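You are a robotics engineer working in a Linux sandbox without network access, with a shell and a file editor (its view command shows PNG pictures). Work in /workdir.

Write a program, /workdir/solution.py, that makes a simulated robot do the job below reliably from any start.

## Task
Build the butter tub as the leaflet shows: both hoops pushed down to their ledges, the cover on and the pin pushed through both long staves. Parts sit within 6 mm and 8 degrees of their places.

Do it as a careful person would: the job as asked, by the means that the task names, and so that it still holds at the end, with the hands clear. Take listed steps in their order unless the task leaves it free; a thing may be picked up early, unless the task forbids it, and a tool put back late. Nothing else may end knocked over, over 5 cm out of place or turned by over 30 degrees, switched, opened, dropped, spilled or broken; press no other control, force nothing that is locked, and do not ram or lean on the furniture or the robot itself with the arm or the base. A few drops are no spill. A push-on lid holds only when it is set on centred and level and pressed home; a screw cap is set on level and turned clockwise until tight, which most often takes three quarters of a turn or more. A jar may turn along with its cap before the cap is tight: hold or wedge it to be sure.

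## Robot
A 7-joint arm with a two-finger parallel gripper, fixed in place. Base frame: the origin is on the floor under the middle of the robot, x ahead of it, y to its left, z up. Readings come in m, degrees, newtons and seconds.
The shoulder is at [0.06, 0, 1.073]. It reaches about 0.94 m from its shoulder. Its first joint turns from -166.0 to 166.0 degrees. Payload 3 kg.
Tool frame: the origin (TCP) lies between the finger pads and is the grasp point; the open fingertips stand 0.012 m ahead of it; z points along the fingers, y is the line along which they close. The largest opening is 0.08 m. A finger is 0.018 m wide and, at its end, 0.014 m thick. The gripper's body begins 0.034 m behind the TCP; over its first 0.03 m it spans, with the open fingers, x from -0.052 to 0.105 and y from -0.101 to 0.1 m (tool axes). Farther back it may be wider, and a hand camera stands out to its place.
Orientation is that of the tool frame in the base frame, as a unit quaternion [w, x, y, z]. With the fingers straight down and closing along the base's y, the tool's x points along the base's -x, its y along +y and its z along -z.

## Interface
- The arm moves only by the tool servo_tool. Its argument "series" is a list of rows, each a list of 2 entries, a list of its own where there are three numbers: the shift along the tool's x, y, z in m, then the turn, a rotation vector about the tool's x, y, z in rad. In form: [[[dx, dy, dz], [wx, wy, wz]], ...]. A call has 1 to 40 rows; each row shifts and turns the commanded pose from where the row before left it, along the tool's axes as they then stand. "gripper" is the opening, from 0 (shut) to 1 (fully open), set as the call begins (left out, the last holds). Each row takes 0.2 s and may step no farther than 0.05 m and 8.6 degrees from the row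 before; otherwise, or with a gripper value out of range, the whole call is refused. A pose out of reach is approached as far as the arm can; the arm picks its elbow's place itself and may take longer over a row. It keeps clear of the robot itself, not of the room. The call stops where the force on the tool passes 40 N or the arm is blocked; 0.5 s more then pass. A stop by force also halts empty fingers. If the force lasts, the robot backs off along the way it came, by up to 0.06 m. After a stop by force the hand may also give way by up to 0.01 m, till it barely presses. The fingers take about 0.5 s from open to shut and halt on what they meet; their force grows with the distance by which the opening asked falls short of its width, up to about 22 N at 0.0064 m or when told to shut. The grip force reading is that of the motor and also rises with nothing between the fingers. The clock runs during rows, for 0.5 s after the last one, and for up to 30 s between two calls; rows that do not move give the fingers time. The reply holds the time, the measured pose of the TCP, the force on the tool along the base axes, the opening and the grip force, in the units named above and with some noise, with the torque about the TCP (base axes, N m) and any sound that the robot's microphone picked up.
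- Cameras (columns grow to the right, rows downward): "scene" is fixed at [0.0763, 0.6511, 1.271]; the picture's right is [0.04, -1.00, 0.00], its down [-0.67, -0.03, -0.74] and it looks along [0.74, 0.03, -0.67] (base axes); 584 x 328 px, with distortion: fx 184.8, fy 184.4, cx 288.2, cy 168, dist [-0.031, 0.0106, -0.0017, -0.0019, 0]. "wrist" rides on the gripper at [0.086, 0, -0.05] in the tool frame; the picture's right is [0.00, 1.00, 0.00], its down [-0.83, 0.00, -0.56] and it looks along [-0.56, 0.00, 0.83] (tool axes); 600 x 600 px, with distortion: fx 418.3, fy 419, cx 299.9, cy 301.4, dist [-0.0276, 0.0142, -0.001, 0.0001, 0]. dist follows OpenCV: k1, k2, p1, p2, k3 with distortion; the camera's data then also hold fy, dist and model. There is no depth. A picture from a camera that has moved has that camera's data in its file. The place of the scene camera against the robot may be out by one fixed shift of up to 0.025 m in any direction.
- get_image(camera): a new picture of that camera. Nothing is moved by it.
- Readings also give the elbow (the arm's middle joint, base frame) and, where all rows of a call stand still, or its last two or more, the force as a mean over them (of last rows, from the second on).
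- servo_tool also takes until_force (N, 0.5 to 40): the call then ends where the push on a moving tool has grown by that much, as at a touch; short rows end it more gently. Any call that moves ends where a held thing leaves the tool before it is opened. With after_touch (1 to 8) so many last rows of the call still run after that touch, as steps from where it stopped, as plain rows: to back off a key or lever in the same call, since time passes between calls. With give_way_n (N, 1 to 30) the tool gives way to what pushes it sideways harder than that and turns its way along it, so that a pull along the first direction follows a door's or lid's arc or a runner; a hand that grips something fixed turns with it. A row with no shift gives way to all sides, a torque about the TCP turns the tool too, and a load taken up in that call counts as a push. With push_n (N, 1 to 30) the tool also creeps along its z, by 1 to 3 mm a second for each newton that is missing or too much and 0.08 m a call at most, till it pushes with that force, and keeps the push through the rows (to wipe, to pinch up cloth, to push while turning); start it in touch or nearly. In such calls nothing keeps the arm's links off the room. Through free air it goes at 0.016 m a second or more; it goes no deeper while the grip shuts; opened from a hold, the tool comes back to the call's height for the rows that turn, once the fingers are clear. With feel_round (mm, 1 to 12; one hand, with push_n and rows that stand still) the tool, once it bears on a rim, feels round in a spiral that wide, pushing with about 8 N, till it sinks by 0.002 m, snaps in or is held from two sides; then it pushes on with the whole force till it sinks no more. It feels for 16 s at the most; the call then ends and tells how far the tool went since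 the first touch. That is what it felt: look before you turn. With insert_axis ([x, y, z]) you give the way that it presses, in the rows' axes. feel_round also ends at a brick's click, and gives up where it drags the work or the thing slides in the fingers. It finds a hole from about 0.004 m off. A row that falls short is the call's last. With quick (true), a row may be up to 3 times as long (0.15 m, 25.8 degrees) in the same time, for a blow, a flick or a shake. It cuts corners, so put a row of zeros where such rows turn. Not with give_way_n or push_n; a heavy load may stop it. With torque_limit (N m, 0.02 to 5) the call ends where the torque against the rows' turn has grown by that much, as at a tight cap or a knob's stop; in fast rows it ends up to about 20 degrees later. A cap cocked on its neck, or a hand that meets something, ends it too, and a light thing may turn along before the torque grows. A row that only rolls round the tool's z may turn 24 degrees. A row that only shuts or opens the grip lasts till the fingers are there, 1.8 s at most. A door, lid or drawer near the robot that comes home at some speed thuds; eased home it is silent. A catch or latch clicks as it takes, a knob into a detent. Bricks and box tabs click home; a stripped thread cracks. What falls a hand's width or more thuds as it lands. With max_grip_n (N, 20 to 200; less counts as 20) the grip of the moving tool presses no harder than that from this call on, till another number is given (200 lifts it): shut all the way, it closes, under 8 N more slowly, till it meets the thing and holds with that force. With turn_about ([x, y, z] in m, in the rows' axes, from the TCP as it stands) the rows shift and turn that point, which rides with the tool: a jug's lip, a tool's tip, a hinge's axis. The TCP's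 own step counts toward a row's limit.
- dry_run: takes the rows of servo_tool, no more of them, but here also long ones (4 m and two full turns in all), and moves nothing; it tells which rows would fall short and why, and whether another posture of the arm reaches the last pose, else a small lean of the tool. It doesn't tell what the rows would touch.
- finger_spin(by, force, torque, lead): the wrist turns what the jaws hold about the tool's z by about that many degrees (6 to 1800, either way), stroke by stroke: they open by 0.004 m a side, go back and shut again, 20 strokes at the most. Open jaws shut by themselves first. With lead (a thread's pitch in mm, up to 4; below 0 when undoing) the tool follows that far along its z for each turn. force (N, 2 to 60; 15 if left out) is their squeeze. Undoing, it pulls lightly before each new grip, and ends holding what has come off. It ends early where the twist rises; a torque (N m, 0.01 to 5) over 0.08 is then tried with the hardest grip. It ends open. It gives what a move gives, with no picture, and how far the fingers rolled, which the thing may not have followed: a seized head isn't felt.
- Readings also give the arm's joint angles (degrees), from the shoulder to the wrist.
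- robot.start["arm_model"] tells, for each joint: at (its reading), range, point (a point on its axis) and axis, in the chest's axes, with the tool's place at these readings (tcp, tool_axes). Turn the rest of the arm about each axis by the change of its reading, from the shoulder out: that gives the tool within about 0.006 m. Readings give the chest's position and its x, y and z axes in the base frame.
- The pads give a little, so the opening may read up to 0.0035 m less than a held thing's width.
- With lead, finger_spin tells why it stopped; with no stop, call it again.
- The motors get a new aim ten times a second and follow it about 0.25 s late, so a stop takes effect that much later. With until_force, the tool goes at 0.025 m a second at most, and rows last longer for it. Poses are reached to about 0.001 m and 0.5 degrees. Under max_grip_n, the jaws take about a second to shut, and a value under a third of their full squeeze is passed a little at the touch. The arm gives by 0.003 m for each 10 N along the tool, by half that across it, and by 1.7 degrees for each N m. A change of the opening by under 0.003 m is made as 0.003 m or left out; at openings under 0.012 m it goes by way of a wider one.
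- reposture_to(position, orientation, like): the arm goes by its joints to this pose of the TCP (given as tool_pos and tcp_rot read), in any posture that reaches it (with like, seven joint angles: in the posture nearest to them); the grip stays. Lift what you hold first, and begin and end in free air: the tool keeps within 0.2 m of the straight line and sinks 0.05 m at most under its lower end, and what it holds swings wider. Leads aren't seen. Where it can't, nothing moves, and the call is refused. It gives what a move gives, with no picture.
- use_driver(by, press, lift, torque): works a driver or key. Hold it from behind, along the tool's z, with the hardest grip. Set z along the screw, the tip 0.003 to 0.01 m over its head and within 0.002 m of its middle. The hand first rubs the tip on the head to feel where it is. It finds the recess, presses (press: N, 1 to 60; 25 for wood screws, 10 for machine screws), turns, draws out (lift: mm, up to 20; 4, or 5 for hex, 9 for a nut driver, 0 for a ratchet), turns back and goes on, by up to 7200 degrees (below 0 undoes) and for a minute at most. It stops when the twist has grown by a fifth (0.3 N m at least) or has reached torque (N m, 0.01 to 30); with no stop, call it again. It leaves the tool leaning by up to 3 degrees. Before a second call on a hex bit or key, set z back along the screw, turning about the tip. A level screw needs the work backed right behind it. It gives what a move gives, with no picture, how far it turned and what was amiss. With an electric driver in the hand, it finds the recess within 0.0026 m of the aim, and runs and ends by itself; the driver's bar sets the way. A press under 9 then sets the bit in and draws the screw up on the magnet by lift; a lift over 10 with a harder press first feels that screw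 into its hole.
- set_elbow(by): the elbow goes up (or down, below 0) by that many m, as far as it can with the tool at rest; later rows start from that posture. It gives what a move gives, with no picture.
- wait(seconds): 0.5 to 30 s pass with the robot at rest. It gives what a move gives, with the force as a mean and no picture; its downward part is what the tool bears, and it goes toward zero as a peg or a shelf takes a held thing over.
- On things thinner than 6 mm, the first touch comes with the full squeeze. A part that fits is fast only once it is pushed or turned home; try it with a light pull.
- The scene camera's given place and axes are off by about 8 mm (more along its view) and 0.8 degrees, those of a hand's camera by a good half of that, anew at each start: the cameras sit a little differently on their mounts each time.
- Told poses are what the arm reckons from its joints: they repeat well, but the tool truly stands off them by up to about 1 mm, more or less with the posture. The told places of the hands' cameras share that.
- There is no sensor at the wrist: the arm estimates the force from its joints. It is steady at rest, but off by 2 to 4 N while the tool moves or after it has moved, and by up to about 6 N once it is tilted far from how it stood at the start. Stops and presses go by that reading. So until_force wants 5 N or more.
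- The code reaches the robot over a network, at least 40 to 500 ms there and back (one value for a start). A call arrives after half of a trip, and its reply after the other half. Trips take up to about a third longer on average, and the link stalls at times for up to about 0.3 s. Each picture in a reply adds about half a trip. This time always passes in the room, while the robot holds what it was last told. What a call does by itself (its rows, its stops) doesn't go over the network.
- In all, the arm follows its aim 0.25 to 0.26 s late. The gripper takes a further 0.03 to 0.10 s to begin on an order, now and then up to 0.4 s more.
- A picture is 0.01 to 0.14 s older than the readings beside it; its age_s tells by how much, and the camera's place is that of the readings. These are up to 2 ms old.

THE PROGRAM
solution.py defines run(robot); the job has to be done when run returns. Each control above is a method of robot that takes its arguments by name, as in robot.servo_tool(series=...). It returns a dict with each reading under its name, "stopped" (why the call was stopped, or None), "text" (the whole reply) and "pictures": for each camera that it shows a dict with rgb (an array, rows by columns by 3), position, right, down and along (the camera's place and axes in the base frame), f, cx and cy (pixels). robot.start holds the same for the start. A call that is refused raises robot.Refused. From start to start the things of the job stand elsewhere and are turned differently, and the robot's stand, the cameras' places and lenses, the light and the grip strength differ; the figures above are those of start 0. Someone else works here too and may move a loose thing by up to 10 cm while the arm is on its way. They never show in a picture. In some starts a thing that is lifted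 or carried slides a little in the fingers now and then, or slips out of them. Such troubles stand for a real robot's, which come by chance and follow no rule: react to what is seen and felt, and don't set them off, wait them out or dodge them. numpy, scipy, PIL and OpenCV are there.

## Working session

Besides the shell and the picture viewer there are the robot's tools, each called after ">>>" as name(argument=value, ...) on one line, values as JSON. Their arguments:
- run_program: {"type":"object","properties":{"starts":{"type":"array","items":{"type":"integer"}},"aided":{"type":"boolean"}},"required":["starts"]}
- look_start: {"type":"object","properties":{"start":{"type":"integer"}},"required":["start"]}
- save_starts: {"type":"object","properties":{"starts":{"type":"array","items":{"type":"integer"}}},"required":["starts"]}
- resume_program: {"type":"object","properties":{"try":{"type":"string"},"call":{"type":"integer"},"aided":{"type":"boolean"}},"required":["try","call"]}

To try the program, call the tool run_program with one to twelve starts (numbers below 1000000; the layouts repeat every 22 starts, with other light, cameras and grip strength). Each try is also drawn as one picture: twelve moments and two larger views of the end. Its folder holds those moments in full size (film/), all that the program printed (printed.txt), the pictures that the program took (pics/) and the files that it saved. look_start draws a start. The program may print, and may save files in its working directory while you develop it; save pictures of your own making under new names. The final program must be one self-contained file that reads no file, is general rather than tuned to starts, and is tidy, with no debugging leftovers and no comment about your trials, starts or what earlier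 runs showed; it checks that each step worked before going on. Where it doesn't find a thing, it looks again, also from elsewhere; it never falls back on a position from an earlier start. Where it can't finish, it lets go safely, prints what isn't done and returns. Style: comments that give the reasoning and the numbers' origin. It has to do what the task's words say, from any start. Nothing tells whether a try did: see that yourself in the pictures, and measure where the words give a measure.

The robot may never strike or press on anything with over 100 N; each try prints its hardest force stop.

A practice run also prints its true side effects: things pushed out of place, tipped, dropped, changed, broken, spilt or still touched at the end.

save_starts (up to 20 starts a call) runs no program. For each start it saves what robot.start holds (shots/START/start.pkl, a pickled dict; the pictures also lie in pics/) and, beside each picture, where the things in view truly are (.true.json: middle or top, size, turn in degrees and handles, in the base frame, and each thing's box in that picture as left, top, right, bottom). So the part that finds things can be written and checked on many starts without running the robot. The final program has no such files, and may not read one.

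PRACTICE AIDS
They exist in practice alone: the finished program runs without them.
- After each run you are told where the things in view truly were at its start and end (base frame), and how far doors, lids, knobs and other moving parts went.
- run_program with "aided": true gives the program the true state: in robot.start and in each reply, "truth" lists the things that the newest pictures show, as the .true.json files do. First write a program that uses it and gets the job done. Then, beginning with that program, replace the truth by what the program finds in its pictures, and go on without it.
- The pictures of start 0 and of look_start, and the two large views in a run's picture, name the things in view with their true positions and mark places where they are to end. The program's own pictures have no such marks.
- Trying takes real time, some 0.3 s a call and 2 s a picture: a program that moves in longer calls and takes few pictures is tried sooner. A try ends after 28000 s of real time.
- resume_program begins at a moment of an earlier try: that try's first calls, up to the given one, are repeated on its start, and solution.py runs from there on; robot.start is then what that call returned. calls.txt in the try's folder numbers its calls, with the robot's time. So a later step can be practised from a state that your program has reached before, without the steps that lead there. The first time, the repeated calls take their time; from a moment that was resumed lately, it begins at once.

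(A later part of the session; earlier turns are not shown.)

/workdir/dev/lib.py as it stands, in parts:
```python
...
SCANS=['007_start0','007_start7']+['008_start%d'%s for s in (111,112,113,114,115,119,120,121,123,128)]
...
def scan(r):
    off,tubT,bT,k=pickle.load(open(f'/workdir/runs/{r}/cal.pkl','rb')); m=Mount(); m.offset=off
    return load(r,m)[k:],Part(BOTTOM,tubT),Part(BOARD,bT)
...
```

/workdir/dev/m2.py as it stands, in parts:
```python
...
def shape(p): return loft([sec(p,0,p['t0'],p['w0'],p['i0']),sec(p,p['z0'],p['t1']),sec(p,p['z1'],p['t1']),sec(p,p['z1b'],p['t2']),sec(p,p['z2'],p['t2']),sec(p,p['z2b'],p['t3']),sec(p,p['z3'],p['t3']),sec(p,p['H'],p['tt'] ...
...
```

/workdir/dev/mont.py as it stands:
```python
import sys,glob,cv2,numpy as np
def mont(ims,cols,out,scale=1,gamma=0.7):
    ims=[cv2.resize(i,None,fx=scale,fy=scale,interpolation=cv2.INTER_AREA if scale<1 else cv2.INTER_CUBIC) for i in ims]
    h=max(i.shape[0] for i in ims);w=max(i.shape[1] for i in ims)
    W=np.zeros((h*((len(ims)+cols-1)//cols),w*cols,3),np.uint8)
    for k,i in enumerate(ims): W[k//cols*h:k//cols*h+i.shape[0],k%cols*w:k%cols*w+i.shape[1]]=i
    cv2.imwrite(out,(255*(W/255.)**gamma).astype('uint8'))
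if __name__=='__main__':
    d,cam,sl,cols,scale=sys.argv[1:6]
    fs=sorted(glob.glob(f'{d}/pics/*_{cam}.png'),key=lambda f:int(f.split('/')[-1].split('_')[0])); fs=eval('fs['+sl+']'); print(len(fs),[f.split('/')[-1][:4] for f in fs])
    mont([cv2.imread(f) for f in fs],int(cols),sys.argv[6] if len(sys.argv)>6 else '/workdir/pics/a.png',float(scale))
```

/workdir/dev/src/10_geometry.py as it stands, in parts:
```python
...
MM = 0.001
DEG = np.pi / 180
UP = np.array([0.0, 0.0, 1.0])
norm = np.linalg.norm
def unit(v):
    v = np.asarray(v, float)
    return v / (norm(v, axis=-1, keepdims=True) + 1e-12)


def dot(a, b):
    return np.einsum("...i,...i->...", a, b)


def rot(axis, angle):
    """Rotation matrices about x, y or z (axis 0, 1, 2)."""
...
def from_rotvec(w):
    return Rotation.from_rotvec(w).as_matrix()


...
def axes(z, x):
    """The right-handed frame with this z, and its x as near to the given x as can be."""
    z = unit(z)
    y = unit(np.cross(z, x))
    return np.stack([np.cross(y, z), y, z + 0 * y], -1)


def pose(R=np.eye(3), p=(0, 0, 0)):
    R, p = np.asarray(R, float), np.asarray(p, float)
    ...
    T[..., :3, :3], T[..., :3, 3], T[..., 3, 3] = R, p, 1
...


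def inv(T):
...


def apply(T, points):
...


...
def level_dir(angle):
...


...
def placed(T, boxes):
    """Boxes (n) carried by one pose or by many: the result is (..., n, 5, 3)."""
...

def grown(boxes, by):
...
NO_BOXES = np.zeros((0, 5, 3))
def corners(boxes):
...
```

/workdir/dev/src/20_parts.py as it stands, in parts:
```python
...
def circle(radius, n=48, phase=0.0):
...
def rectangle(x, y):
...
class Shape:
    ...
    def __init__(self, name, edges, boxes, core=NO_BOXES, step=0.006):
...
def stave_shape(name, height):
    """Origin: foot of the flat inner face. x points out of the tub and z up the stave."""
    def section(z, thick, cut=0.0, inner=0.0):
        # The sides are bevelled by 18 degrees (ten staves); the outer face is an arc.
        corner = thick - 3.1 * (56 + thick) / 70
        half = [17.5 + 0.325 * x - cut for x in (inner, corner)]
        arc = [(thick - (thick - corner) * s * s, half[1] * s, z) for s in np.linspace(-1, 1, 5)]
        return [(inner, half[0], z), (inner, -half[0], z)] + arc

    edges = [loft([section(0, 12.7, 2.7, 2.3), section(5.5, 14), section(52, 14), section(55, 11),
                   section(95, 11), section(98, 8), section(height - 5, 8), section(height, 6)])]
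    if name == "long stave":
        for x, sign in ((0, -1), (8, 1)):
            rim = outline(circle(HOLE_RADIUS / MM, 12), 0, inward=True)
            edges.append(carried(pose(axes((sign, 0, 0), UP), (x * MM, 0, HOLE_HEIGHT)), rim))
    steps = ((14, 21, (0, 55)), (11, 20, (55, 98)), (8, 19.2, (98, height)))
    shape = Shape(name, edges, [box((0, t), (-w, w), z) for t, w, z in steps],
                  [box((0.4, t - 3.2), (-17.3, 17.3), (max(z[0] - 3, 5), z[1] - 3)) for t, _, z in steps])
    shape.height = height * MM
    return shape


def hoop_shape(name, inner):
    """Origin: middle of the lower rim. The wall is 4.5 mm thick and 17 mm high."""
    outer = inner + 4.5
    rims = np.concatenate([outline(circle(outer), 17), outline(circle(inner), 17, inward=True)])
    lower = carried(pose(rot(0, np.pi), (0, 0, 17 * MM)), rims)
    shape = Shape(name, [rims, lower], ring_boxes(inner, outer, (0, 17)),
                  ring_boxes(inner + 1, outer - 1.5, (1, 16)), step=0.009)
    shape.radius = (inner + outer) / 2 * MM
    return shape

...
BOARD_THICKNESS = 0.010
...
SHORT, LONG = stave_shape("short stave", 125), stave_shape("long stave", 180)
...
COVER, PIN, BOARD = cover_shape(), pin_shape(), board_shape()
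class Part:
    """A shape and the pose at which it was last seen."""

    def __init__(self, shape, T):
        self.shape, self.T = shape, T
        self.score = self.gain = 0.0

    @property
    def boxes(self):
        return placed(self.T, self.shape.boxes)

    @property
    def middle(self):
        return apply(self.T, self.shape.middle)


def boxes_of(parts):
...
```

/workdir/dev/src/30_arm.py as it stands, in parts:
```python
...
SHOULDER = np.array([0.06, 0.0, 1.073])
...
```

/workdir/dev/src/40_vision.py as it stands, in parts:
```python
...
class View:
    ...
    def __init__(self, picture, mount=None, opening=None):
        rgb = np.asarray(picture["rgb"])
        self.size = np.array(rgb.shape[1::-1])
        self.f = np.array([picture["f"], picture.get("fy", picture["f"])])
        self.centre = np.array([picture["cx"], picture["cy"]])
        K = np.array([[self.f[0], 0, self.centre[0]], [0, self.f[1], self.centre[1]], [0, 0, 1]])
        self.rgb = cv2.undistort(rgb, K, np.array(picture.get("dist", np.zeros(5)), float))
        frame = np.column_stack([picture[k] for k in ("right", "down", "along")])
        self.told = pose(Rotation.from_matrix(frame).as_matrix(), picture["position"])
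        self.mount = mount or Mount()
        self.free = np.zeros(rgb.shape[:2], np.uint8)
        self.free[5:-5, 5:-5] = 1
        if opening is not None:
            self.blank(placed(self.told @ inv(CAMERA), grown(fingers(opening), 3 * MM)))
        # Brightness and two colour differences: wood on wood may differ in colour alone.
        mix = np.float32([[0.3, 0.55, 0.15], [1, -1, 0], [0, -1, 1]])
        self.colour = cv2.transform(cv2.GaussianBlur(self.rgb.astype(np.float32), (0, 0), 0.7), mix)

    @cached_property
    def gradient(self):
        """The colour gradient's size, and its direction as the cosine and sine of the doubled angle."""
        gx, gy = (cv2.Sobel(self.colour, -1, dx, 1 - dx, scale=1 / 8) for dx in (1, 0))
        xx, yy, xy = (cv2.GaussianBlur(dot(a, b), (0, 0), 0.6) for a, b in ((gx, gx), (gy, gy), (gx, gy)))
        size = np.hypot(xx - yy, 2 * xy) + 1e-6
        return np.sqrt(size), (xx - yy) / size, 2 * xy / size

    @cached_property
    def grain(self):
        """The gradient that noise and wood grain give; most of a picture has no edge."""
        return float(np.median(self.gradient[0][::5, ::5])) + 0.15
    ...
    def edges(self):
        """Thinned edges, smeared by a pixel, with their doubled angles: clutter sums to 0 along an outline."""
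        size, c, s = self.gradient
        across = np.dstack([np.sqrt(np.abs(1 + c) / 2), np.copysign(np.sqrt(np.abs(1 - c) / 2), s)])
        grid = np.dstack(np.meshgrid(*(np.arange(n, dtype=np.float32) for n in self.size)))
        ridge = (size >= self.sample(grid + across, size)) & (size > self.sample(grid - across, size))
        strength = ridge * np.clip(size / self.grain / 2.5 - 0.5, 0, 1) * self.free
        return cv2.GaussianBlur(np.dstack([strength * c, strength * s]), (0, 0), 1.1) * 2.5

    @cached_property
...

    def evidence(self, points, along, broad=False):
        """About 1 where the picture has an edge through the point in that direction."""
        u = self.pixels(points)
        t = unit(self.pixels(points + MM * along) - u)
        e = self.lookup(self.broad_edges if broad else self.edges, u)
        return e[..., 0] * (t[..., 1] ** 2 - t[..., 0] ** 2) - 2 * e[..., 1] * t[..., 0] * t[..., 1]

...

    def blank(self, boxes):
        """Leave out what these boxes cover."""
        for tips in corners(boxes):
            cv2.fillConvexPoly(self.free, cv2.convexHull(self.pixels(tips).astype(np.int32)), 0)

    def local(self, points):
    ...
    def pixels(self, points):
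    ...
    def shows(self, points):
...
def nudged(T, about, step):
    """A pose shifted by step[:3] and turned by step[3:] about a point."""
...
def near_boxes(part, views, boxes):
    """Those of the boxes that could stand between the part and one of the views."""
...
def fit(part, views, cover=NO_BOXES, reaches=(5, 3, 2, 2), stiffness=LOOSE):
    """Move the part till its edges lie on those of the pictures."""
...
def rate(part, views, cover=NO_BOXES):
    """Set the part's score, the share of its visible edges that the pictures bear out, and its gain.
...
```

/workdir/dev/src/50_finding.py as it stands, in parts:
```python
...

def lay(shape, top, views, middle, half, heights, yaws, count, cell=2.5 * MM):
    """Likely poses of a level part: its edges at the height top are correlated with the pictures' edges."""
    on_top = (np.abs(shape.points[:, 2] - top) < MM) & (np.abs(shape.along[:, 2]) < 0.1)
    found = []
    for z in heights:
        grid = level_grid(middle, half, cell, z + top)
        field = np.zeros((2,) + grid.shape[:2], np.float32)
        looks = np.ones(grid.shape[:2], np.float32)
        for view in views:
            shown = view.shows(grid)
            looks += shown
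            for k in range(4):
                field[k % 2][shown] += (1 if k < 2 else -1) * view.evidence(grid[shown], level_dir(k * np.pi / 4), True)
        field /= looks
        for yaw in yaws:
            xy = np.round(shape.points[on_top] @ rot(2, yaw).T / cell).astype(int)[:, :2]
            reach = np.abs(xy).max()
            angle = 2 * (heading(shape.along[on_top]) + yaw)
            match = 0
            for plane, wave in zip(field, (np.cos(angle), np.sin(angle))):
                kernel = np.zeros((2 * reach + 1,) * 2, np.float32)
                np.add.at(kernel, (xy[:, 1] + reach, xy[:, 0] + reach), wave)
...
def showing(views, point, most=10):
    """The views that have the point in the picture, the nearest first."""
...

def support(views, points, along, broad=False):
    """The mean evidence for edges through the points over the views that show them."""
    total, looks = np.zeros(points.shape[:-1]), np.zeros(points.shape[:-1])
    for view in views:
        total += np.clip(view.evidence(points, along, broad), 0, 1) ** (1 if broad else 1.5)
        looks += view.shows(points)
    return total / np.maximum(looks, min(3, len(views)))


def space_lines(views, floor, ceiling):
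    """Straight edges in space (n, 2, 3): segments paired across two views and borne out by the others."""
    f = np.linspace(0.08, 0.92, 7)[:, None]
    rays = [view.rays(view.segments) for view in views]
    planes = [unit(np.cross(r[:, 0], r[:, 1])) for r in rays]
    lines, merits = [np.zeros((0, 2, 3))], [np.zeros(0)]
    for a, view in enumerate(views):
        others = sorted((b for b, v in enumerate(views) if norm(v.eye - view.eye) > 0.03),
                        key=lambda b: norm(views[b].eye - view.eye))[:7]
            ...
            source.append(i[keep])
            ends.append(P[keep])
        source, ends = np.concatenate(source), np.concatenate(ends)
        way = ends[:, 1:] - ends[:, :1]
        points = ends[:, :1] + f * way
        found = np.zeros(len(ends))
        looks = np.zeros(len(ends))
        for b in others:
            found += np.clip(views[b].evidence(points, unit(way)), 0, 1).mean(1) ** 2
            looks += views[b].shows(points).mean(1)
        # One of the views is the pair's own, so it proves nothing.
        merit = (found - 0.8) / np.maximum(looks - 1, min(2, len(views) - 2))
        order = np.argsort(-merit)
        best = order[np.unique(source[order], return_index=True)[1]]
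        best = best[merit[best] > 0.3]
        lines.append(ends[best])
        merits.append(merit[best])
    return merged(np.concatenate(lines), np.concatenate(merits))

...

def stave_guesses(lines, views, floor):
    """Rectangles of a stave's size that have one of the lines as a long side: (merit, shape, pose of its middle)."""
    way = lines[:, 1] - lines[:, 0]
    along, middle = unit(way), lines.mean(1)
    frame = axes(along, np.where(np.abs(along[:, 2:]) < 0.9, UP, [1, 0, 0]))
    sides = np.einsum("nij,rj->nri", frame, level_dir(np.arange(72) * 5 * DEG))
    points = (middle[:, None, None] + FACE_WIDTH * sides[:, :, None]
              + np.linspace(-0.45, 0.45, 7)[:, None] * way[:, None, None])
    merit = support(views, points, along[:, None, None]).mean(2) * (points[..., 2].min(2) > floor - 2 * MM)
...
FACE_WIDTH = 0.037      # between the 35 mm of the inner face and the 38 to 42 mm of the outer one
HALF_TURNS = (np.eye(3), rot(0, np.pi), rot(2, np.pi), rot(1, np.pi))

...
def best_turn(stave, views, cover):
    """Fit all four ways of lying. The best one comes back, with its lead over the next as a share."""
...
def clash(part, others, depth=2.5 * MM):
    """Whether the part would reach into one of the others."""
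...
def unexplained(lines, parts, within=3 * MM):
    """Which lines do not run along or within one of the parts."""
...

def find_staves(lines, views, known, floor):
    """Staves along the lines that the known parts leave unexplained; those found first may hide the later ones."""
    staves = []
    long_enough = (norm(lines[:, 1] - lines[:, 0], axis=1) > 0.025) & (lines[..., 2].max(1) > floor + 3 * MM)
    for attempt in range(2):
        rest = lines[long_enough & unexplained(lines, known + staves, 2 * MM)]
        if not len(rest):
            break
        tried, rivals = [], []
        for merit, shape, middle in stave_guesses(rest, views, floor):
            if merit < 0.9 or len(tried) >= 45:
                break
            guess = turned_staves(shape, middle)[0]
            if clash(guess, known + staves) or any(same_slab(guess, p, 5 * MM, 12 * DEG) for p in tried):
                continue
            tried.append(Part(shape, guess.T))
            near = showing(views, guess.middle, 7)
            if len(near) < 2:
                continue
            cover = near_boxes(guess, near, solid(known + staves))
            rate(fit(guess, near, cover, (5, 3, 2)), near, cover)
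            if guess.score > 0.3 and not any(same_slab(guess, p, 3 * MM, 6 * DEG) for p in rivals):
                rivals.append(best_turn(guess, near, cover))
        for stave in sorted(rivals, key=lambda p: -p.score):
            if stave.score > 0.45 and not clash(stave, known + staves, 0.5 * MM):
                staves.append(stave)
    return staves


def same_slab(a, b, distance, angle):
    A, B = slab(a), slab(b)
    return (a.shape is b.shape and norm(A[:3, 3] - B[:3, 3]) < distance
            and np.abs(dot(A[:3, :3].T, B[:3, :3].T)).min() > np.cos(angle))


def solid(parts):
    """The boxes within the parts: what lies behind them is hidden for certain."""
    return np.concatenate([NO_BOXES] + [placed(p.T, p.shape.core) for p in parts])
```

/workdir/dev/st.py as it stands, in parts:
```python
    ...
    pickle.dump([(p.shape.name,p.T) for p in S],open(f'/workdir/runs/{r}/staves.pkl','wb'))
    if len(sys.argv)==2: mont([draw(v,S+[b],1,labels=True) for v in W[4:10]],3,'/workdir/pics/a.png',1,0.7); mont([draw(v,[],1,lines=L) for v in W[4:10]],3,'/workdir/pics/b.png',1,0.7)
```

```bash
cd /workdir/dev; python3 - <<'E'
s=open('src/40_vision.py').read()
a=s.index("    def evidence(self"); b=s.index("    @property\n    def T(self)")
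s=s[:a]+'''    def evidence(self, points, along, field=None):
        """About 1 where the picture has an edge through the point in that direction, and whether it shows it."""
        lens = np.array([[self.f[0], 0, self.centre[0]], [0, self.f[1], self.centre[1]], [0, 0, 1]])
        M = (lens @ self.T[:3, :3].T).astype(np.float32)
        size = points.shape[:-1]
        x, y, w = M @ points.reshape(-1, 3).T.astype(np.float32, copy=False) - np.float32(M @ self.eye)[:, None]
        dx, dy, dw = M @ np.broadcast_to(along, points.shape).reshape(-1, 3).T.astype(np.float32, copy=False)
        w = 1 / np.maximum(w, 1e-3)
        x, y = x * w, y * w
        dx, dy = dx - x * dw, dy - y * dw
        cell = (np.clip(y + 0.5, 0, self.size[1] - 1.0, dtype=np.float32).astype(np.int32) * int(self.size[0])
                + np.clip(x + 0.5, 0, self.size[0] - 1.0, dtype=np.float32).astype(np.int32))
        c, s, free = (self.edges if field is None else field).reshape(-1, 3).take(cell, 0).T
        xx, yy = dx * dx, dy * dy
        return ((c * (yy - xx) - 2 * s * dx * dy) / (xx + yy + 1e-6)).reshape(size), free.reshape(size)

'''+s[b:]
s=s.replace("        return cv2.GaussianBlur(np.dstack([strength * c, strength * s]), (0, 0), 1.1) * 2.5\n","        return np.dstack([cv2.GaussianBlur(np.dstack([strength * c, strength * s]), (0, 0), 1.1) * 2.5, self.free])\n")
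s=s.replace('''    @cached_property
    def broad_edges(self):
        return cv2.GaussianBlur(self.edges, (0, 0), 1.8) * 1.7
''','''    def broad_edges(self, without=NO_BOXES):
        """The edges smeared more widely, for rough poses, less those that the given boxes cover."""
        free = self.uncovered(self.free.copy(), without)
        return np.dstack([cv2.GaussianBlur(self.edges[..., :2] * free[..., None], (0, 0), 1.6) * 1.55, free])
''')
s=s.replace('''    def blank(self, boxes):
        """Leave out what these boxes cover."""
        for tips in corners(boxes):
            cv2.fillConvexPoly(self.free, cv2.convexHull(self.pixels(tips).astype(np.int32)), 0)
''','''    def uncovered(self, mask, boxes):
        """Clear in the mask what these boxes cover."""
        for tips in corners(boxes):
            if self.local(tips)[:, 2].min() > 0.005:
                cv2.fillConvexPoly(mask, cv2.convexHull(self.pixels(tips).astype(np.int32)), 0)
        return mask
''').replace("self.blank(placed(","self.uncovered(self.free, placed(")
open('src/40_vision.py','w').write(s)

s=open('src/50_finding.py').read()
s=s.replace('''            shown = view.shows(grid)
            looks += shown
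            for k in range(4):
                field[k % 2][shown] += (1 if k < 2 else -1) * view.evidence(grid[shown], level_dir(k * np.pi / 4), True)
''','''            edges = view.broad_edges(without)
            for k in range(4):
                value, shown = view.evidence(grid, level_dir(k * np.pi / 4), edges)
                field[k % 2] += value if k < 2 else -value
            looks += shown
''').replace("yaws, count, cell=2.5 * MM):","yaws, count, without=NO_BOXES, cell=2.5 * MM):")
s=s.replace('''            found += np.clip(views[b].evidence(points, unit(way)), 0, 1).mean(1) ** 2
            looks += views[b].shows(points).mean(1)
''','''            value, shown = views[b].evidence(points, way)
            found += np.clip(value, 0, 1).mean(1) ** 2
            looks += shown.mean(1)
''')
a=s.index("def support("); b=s.index("def space_lines"); s=s[:a]+s[b:]
a=s.index("def stave_guesses("); b=s.index("HALF_TURNS =")
s=s[:a]+'''def rough_scores(shape, poses, fields):
    """A quick score for many poses: the mean evidence at a few of the edge points that face the cameras."""
    i = shape.sparse
    normals, offsets = shape.normals[i], dot(shape.normals[i], shape.points[i, None])
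    out = []
    for T in np.array_split(poses.astype(np.float32), len(poses) // 1500 + 1):
        turn = np.swapaxes(T[:, :3, :3], 1, 2)
        points, along = np.float32(shape.points[i]) @ turn + T[:, None, :3, 3], np.float32(shape.along[i]) @ turn
        found = total = 0
        for view, field in fields:
            eye = dot(turn, (view.eye - T[:, :3, 3])[:, None])
            facing = (eye @ normals[:, 0].T > offsets[:, 0]) | (eye @ normals[:, 1].T > offsets[:, 1])
            value, shown = view.evidence(points, along, field)
            found += (np.minimum(value, 1) * facing).sum(1)
            total += (facing * (0.25 + 0.75 * shown)).sum(1)
        out.append(found / (total + 1))
    return np.concatenate(out)


def poses_along(shape, line, floor):
    """Poses that lay one of the shape's straight edges along a line in space, in all turns about it."""
    length = norm(line[1] - line[0])
    along = unit(line[1] - line[0])
    frame = pose(axes(along, UP if abs(along[2]) < 0.9 else (1, 0, 0)), line.mean(0))
    poses = [np.zeros((0, 4, 4))]
    for start, end, turns in shape.anchors:
        spare = norm(end - start) - length
        if -8 * MM < spare < max(1.2 * length, 0.015):
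            rolls = frame @ pose(rot(2, np.arange(turns) * 2 * np.pi / turns))
            for sign in (1, -1):
                for slide in (0,) if spare < 7 * MM else (-spare / 2, spare / 2):
                    own = pose(axes(sign * (end - start), (1, 0.01, 0)), (start + end) / 2 + slide * unit(end - start))
                    poses.append(rolls @ inv(own))
    poses = np.concatenate(poses)
    low = apply(poses, shape.points[shape.sparse])[..., 2].min(1) - floor
    return poses[(low > -7 * MM) & (low < 0.05)]


def climb(shape, poses, fields):
    """Improve rough poses by small steps along and about each of their own axes."""
    scores = rough_scores(shape, poses, fields)
    for size in (2.5, 2.5, 1.5, 1.5, 1):
        steps = np.concatenate([np.eye(6), -np.eye(6)]) * size * MM * [1, 1, 1, 18, 18, 50]
        moves = np.array([nudged(np.eye(4), shape.middle, step) for step in steps])
        trial = rough_scores(shape, (poses[:, None] @ moves).reshape(-1, 4, 4), fields).reshape(-1, 12)
        # Try all the helpful steps at once as well.
        helps = (trial[:, :6] > np.maximum(scores[:, None], trial[:, 6:])) * 1.0 - (trial[:, 6:] > np.maximum(scores[:, None], trial[:, :6]))
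        R = from_rotvec(helps @ steps[:6, 3:])
        joint = poses @ pose(R, shape.middle - R @ shape.middle + helps @ steps[:6, :3])
        options = np.concatenate([poses[:, None] @ moves, joint[:, None], poses[:, None]], 1)
        trial = np.c_[trial, rough_scores(shape, joint, fields), scores]
        poses, scores = options[np.arange(len(poses)), trial.argmax(1)], trial.max(1)
    return poses, scores


def guesses_along(shape, lines, views, without, floor):
    """Likely parts of this shape with an edge on one of the lines, scored roughly."""
    fields = {view: view.broad_edges(without) for view in views}
    groups = {}
    for line in lines:
        near = showing(views, line.mean(0), 6)
        poses = poses_along(shape, line, floor)
        if len(near) > 1 and len(poses):
            scores = rough_scores(shape, poses, [(view, fields[view]) for view in near[:4]])
            groups.setdefault(frozenset(near), []).append(poses[np.argsort(-scores)[:4]])
    guesses = []
    for near, poses in groups.items():
        for T, score in zip(*climb(shape, np.concatenate(poses), [(view, fields[view]) for view in near])):
            guesses.append(Part(shape, T, score))
    return guesses


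'''+s[b:]
a=s.index("def find_staves("); b=s.index("def same_slab")
s=s[:a]+'''def find_staves(lines, views, known, floor):
    """Staves along the lines that the known parts leave unexplained; those found first may hide the later ones."""
    staves = []
    lines = lines[(norm(lines[:, 1] - lines[:, 0], axis=1) > 0.022) & (lines[..., 2].max(1) > floor + 3 * MM)]
    while True:
        lines = lines[unexplained(lines, known + staves, 2.5 * MM)]
        taken = grown(boxes_of([p for p in known + staves if p.shape is not BOARD]), MM)
        guesses = [g for shape in (SHORT, LONG) for g in guesses_along(shape, lines, views, taken, floor)]
        count, tried = len(staves), []
        for guess in sorted(guesses, key=lambda g: -g.score):
            if guess.score < 0.22 or len(tried) - (len(staves) - count) >= 10:
                break
            if clash(guess, known + staves) or any(same_slab(guess, p, 6 * MM, 15 * DEG) for p in tried):
                continue
            tried.append(Part(guess.shape, guess.T))
            stave = settle(guess, views, known + staves)
            if stave:
                staves.append(stave)
        if len(staves) == count:
            return staves


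def settle(guess, views, others):
    """The stave that a guess comes to, of whichever kind and way of lying fits best; None if the fit is poor."""
    near = showing(views, guess.middle, 7)
    if len(near) < 2:
        return None
    cover = near_boxes(guess, near, solid(others))
    if rate(fit(guess, near, cover, (4, 3, 2)), near, cover).score < 0.3:
        return None
    stave = best_turn(guess, near, cover)
    # The other kind shares one end with it.
    kind = LONG if stave.shape is SHORT else SHORT
    for end in (0, stave.shape.height - kind.height):
        other = rate(fit(Part(kind, stave.T @ pose(p=(0, 0, end))), near, cover, (3, 2)), near, cover)
        if other.gain > 0.6 * stave.gain:
            stave = max(stave, best_turn(other, near, cover), key=lambda p: p.gain)
    return stave if stave.score > 0.45 and stave.gain > 100 and not clash(stave, others, 0.5 * MM) else None


'''+s[b:]
open('src/50_finding.py','w').write(s)

s=open('src/20_parts.py').read()
s=s.replace('''    def __init__(self, shape, T):
        self.shape, self.T = shape, T
        self.score = self.gain = 0.0
''','''    def __init__(self, shape, T, score=0.0):
        self.shape, self.T, self.score = shape, T, score
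        self.gain = self.lead = 0.0
''')
s=s.replace('''    shape.height = height * MM
''','''    shape.height = height * MM
    # For rough searches: some points on the sharp edges, and the straight edges that a line
    # in space may be, each with the number of turns to try about it.
    lengthwise = np.flatnonzero(shape.crease & (np.abs(shape.along[:, 2]) > 0.95))
    crosswise = np.flatnonzero(shape.crease & (np.abs(shape.along[:, 1]) > 0.9)
                               & (np.abs(np.abs(shape.points[:, 1]) - 0.011) < 0.006))
    shape.sparse = np.r_[lengthwise[::3], crosswise[::2]]
    runs = [((0, 17.5, 3), (0, 17.5, height)), ((10.9, 21, 5), (10.9, 21, 52)), ((8, 20.1, 55), (8, 20.1, 95)),
            ((11.5, 21.2, 5), (7.5, 20, 95)), ((11.5, 21.2, 5), (4, 19, height)), ((5.2, 19.2, 98), (5.2, 19.2, height))]
    shape.anchors = [(*(np.array(run) * (MM, side * MM, MM)), 48) for run in runs for side in (-1, 1)]
    shape.anchors += [(*(np.array([(x, -18, z), (x, 18, z)]) * MM), 120)
                      for x, z in ((2, 0), (11, 3), (11, 53), (8, 96), (2, height))]
''')
open('src/20_parts.py','w').write(s)
E
python3 -c "
from lib import *
print(len(SHORT.sparse),len(LONG.sparse),len(SHORT.points))"; python3 st.py
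```

```text
47 61 250
007_start0 557 9 0.9 19.2
   0:ok s s0.87 l0.52 d0.6 t94/94 | 1:ok s s0.72 l0.67 d0.6 t74/73 | 2:ok s s0.79 l1.00 d0.8 t74/74 | 3:ok l s0.67 l0.86 d0.9 t90/90 | 4:ok s s0.72 l0.68 d1.0 t72/72 | 5:ok l s0.52 l0.56 d0.6 t94/94 | 6:ok s s0.60 l0.79 d0.4 t90/90 | 7:ok s s0.59 l1.20 d0.5 t0/0 | 8:ok s s0.59 l0.36 d0.6 t93/93
   missed [('s', [0.402, 0.523, 0.792], 0)]
007_start7 471 5 0.8 12.5
   0:ok s s0.74 l1.11 d3.0 t69/70 | 1:ok s s0.77 l0.50 d2.5 t94/94 | 2:ok s s0.70 l0.74 d3.6 t90/90 | 3:ok s s0.58 l0.25 d2.3 t94/94 | 4:ok l s0.56 l0.62 d3.2 t96/96
   missed [('s', [0.171, 0.704, 0.736], 94), ('s', [0.24, 0.559, 0.792], 0), ('l', [0.255, 0.721, 0.766], 72), ('s', [0.163, 0.636, 0.792], 0), ('s', [0.224, 0.646, 0.751], 85)]
008_start111 631 6 0.8 22.2
   0:ok l s0.61 l0.18 d2.1 t93/93 | 1:ok l s0.84 l0.49 d1.3 t92/92 | 2:ok s s0.82 l1.12 d1.9 t48/48 | 3:ok s s0.65 l0.47 d1.9 t94/94 | 4:ok s s0.72 l0.95 d2.1 t80/80 | 5:ok s s0.84 l1.03 d1.9 t36/35
   missed [('s', [0.234, 0.662, 0.736], 94), ('s', [0.012, 0.56, 0.794], 14), ('s', [-0.099, 0.668, 0.732], 95), ('s', [0.271, 0.613, 0.792], 0)]
008_start112 534 10 0.8 16.0
   0:ok s s0.92 l0.45 d1.2 t94/94 | 1:ok s s0.87 l0.80 d1.3 t86/86 | 2:ok l s0.69 l0.51 d1.5 t94/94 | 3:ok s s0.72 l0.51 d1.3 t97/97 | 4:ok s s0.64 l0.42 d0.9 t94/94 | 5:BAD l s0.47 l0.18 d130.4 t90/70 | 6:BAD l s0.56 l0.26 d423.4 t91/94 | 7:ok l s0.67 l1.18 d1.2 t0/0 | 8:BAD s s0.57 l0.31 d290.9 t156/94 | 9:ok s s0.85 l0.94 d0.9 t70/70
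   missed [('s', [0.165, 0.686, 0.792], 0), ('s', [0.214, 0.554, 0.792], 0), ('s', [0.209, 0.723, 0.792], 0)]
008_start113 618 12 0.9 16.4
   0:ok s s0.87 l0.44 d2.0 t94/94 | 1:ok s s0.89 l0.93 d1.6 t74/74 | 2:ok s s0.85 l0.36 d1.9 t94/94 | 3:ok l s0.78 l0.61 d1.2 t94/94 | 4:ok l s0.83 l0.64 d1.9 t91/91 | 5:ok s s0.83 l0.62 d1.9 t73/73 | 6:ok s s0.81 l0.54 d2.1 t96/96 | 7:ok s s0.71 l0.47 d1.7 t94/94 | 8:BAD l s0.51 l0.19 d240.5 t30/94 | 9:BAD l s0.46 l0.02 d318.4 t88/94 | 10:BAD l s0.46 l0.47 d276.2 t94/94 | 11:ok s s0.67 l1.04 d1.7 t0/0
   missed [('s', [0.513, 0.538, 0.792], 0)]
008_start114 640 9 0.8 16.1
   0:ok s s0.72 l0.48 d1.8 t94/94 | 1:ok s s0.83 l0.54 d1.8 t78/78 | 2:ok s s0.71 l0.44 d1.4 t94/94 | 3:ok l s0.74 l0.94 d1.4 t90/90 | 4:ok s s0.76 l1.06 d2.0 t68/68 | 5:ok s s0.67 l1.01 d1.6 t97/97 | 6:ok l s0.71 l1.00 d1.5 t83/84 | 7:ok s s0.72 l0.74 d1.7 t90/90 | 8:BAD l s0.48 l0.22 d370.5 t90/84
   missed [('s', [0.093, 0.629, 0.731], 90), ('s', [0.24, 0.503, 0.792], 0)]
008_start115 651 13 0.9 26.4
   0:ok s s0.86 l0.89 d1.5 t85/85 | 1:ok s s0.80 l0.40 d1.7 t95/94 | 2:ok s s0.81 l0.99 d1.3 t90/90 | 3:ok l s0.72 l0.73 d2.1 t93/93 | 4:ok s s0.79 l1.02 d1.5 t97/97 | 5:ok l s0.77 l0.93 d1.6 t90/90 | 6:ok s s0.75 l0.50 d1.7 t94/94 | 7:ok s s0.69 l0.52 d1.2 t94/94 | 8:ok s s0.66 l0.40 d1.5 t94/94 | 9:BAD s s0.47 l0.53 d224.8 t150/94 | 10:ok s s0.71 l1.04 d2.0 t0/0 | 11:BAD s s0.56 l0.14 d203.7 t150/94 | 12:BAD l s0.47 l0.34 d263.9 t90/94
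   missed []
008_start119 465 7 0.9 11.7
   0:ok s s0.83 l1.00 d2.4 t79/79 | 1:ok s s0.74 l0.43 d1.8 t94/94 | 2:ok s s0.77 l0.42 d2.4 t94/94 | 3:ok l s0.67 l0.71 d2.0 t69/69 | 4:ok s s0.75 l1.00 d2.0 t90/90 | 5:BAD s s0.53 l0.39 d259.0 t150/0 | 6:ok s s0.63 l1.19 d1.9 t0/0
   missed [('s', [0.287, 0.389, 0.792], 0), ('s', [0.205, 0.382, 0.792], 0), ('l', [0.31, 0.58, 0.82], 0), ('s', [0.223, 0.46, 0.792], 0)]
008_start120 457 13 0.8 13.8
   0:ok s s0.78 l0.57 d0.7 t94/94 | 1:ok s s0.84 l1.09 d0.9 t41/41 | 2:ok s s0.66 l0.26 d1.2 t94/94 | 3:ok s s0.67 l0.42 d0.7 t94/94 | 4:ok s s0.78 l0.88 d0.9 t90/90 | 5:ok l s0.65 l0.84 d0.9 t94/95 | 6:ok s s0.76 l1.00 d0.9 t90/90 | 7:ok s s0.81 l1.00 d1.3 t66/66 | 8:BAD l s0.47 l0.23 d343.3 t90/66 | 9:ok l s0.68 l0.53 d1.1 t93/93 | 10:ok s s0.75 l1.10 d0.8 t31/31 | 11:BAD s s0.65 l0.12 d344.9 t153/94 | 12:BAD l s0.47 l0.06 d193.6 t90/66
   missed []
008_start121 639 15 0.9 18.8
   0:ok s s0.84 l0.94 d1.5 t59/60 | 1:ok s s0.70 l0.45 d2.0 t94/94 | 2:ok s s0.77 l1.00 d1.1 t90/90 | 3:ok l s0.82 l1.02 d1.6 t79/79 | 4:ok l s0.73 l0.80 d1.5 t90/90 | 5:ok s s0.69 l0.52 d2.0 t94/94 | 6:ok s s0.78 l1.16 d1.4 t98/98 | 7:ok s s0.69 l0.81 d1.6 t90/90 | 8:BAD s s0.50 l0.04 d231.3 t89/94 | 9:BAD s s0.46 l0.04 d391.5 t88/94 | 10:ok s s0.66 l1.03 d1.5 t0/0 | 11:BAD s s0.52 l0.01 d212.7 t31/94 | 12:BAD s s0.48 l0.24 d238.3 t150/94 | 13:BAD l s0.49 l0.00 d235.4 t91/94 | 14:ok s s0.68 l0.70 d1.2 t91/91
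   missed []
008_start123 647 8 0.9 16.3
   0:ok l s0.82 l0.91 d0.5 t90/90 | 1:ok s s0.76 l0.49 d1.4 t94/94 | 2:ok s s0.64 l0.16 d0.8 t87/87 | 3:ok s s0.75 l0.70 d0.4 t71/71 | 4:ok s s0.75 l0.54 d0.8 t103/103 | 5:ok s s0.78 l0.81 d0.4 t90/90 | 6:ok l s0.69 l0.86 d1.1 t90/90 | 7:ok s s0.82 l0.92 d0.5 t64/64
   missed [('s', [0.366, -0.287, 0.792], 0), ('s', [0.508, -0.083, 0.782], 0)]
008_start128 517 11 0.9 20.0
   0:ok s s0.86 l0.90 d1.0 t90/90 | 1:ok l s0.84 l0.78 d1.1 t95/95 | 2:ok l s0.82 l0.85 d0.4 t93/93 | 3:ok s s0.78 l0.38 d1.3 t94/94 | 4:ok s s0.86 l0.46 d1.0 t93/93 | 5:ok s s0.77 l0.77 d0.8 t90/90 | 6:ok s s0.77 l0.78 d1.3 t86/86 | 7:ok s s0.61 l0.62 d1.6 t90/90 | 8:ok s s0.68 l0.46 d1.2 t94/94 | 9:BAD s s0.48 l0.40 d417.5 t89/94 | 10:ok s s0.68 l0.66 d0.4 t90/90
   missed []
```

```bash
cd /workdir/dev; cat > t.py <<'E'
from lib import *
import matplotlib; matplotlib.use('Agg'); import matplotlib.pyplot as plt
fig,ax=plt.subplots(4,3,figsize=(19,15))
for r,a in zip(SCANS,ax.ravel()):
    V,tub,b=scan(r); floor=tub.T[2,3]-BOARD_THICKNESS
    L,votes=space_lines(V,floor-0.004,floor+0.32); pickle.dump((L,votes),open(f'/workdir/runs/{r}/lines.pkl','wb'))
    X=apply(inv(b.T),L.reshape(-1,3)).reshape(-1,2,3)
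    for x,vv in zip(X,votes):
        if vv>=2: a.plot(x[:,0],x[:,1],color=plt.cm.jet(x[:,2].mean()/0.26+0.05),lw=0.8)
    a.set_aspect('equal'); a.set_xlim(-.7,.7); a.set_ylim(-.3,.55); a.set_title(r)
plt.tight_layout(); plt.savefig('/workdir/pics/a.png',dpi=100)
E
python3 t.py
```

```text
Traceback (most recent call last):
  File "/workdir/dev/t.py", line 2, in <module>
    import matplotlib; matplotlib.use('Agg'); import matplotlib.pyplot as plt
    ^^^^^^^^^^^^^^^^^
ModuleNotFoundError: No module named 'matplotlib'
```

View /workdir/pics/a.png

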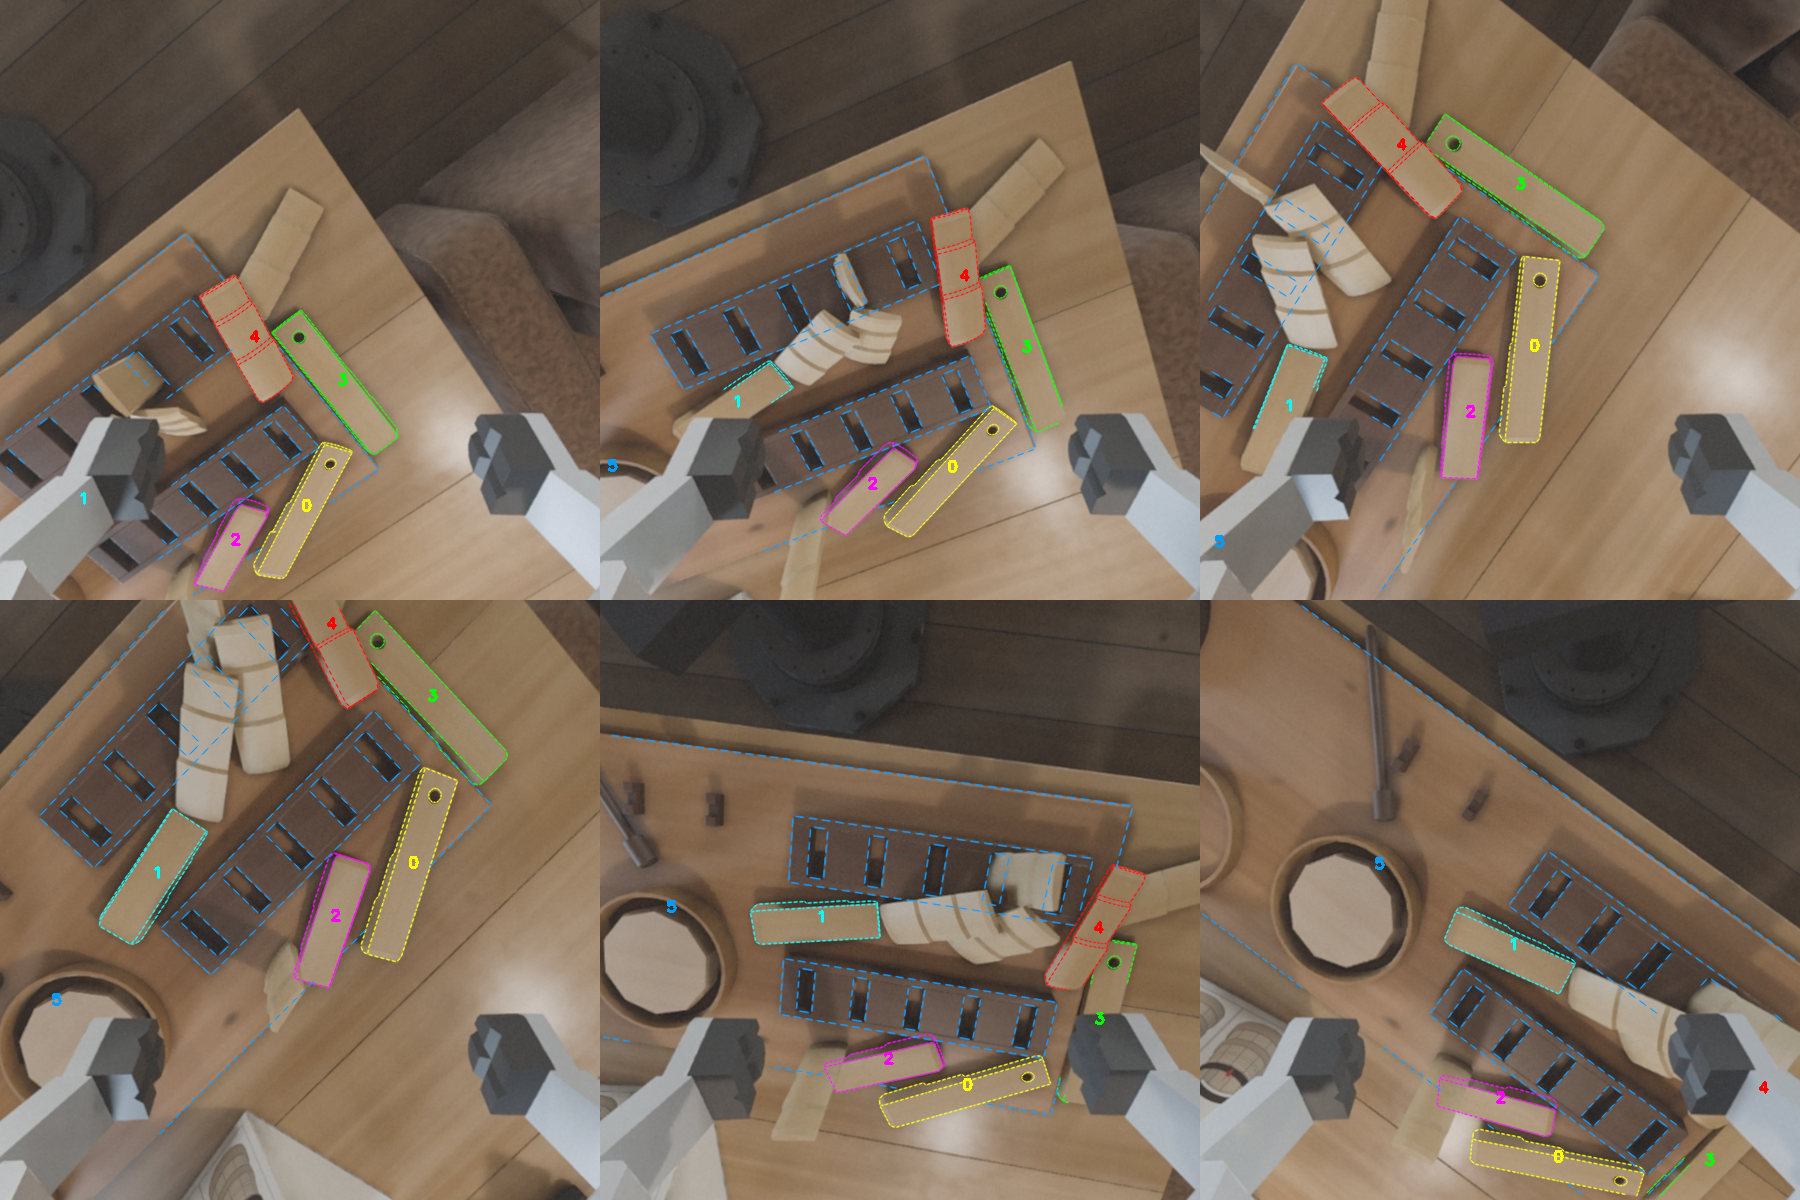

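```bash
cd /workdir/dev; cat >> lib.py <<'E'
def planim(b,lines=(),boxes=NO_BOXES,title='',k=430):
    im=np.full((int(.85*k),int(1.4*k),3),255,np.uint8); Bi=inv(b.T)
    px=lambda P:(np.c_[(P[:,0]+.7)*k,(0.55-P[:,1])*k]).astype(np.int32)
    col=lambda z:tuple(int(c) for c in cv2.applyColorMap(np.uint8([[np.clip(z/0.27*255+15,0,255)]]),cv2.COLORMAP_JET)[0,0])
    for tips in sorted(corners(boxes),key=lambda t:t[:,2].max()):
        X=apply(Bi,tips); cv2.polylines(im,[cv2.convexHull(px(X))],True,col(X[:,2].max()),1)
    for l in lines:
        X=apply(Bi,l); u=px(X); cv2.line(im,tuple(u[0].tolist()),tuple(u[1].tolist()),col(X[:,2].mean()),1,cv2.LINE_AA)
    u=px(apply(Bi,SHOULDER[None]))[0]; cv2.circle(im,tuple(u.tolist()),int(.79*k),(200,200,200))
    cv2.putText(im,title,(5,15),0,0.5,(0,0,0)); cv2.rectangle(im,(0,0),(im.shape[1]-1,im.shape[0]-1),(0,0,0)); return im
E
cat > t.py <<'E'
from lib import *
ims=[]
for r in SCANS:
    V,tub,b=scan(r); floor=tub.T[2,3]-BOARD_THICKNESS
    L,votes=space_lines(V,floor-0.004,floor+0.32); pickle.dump((L,votes),open(f'/workdir/runs/{r}/lines.pkl','wb'))
    ims.append(planim(b,L[votes>=2],title=r))
mont(ims,3,'/workdir/pics/a.png',1,1)
E
python3 t.py
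```

```text
(no output)
```

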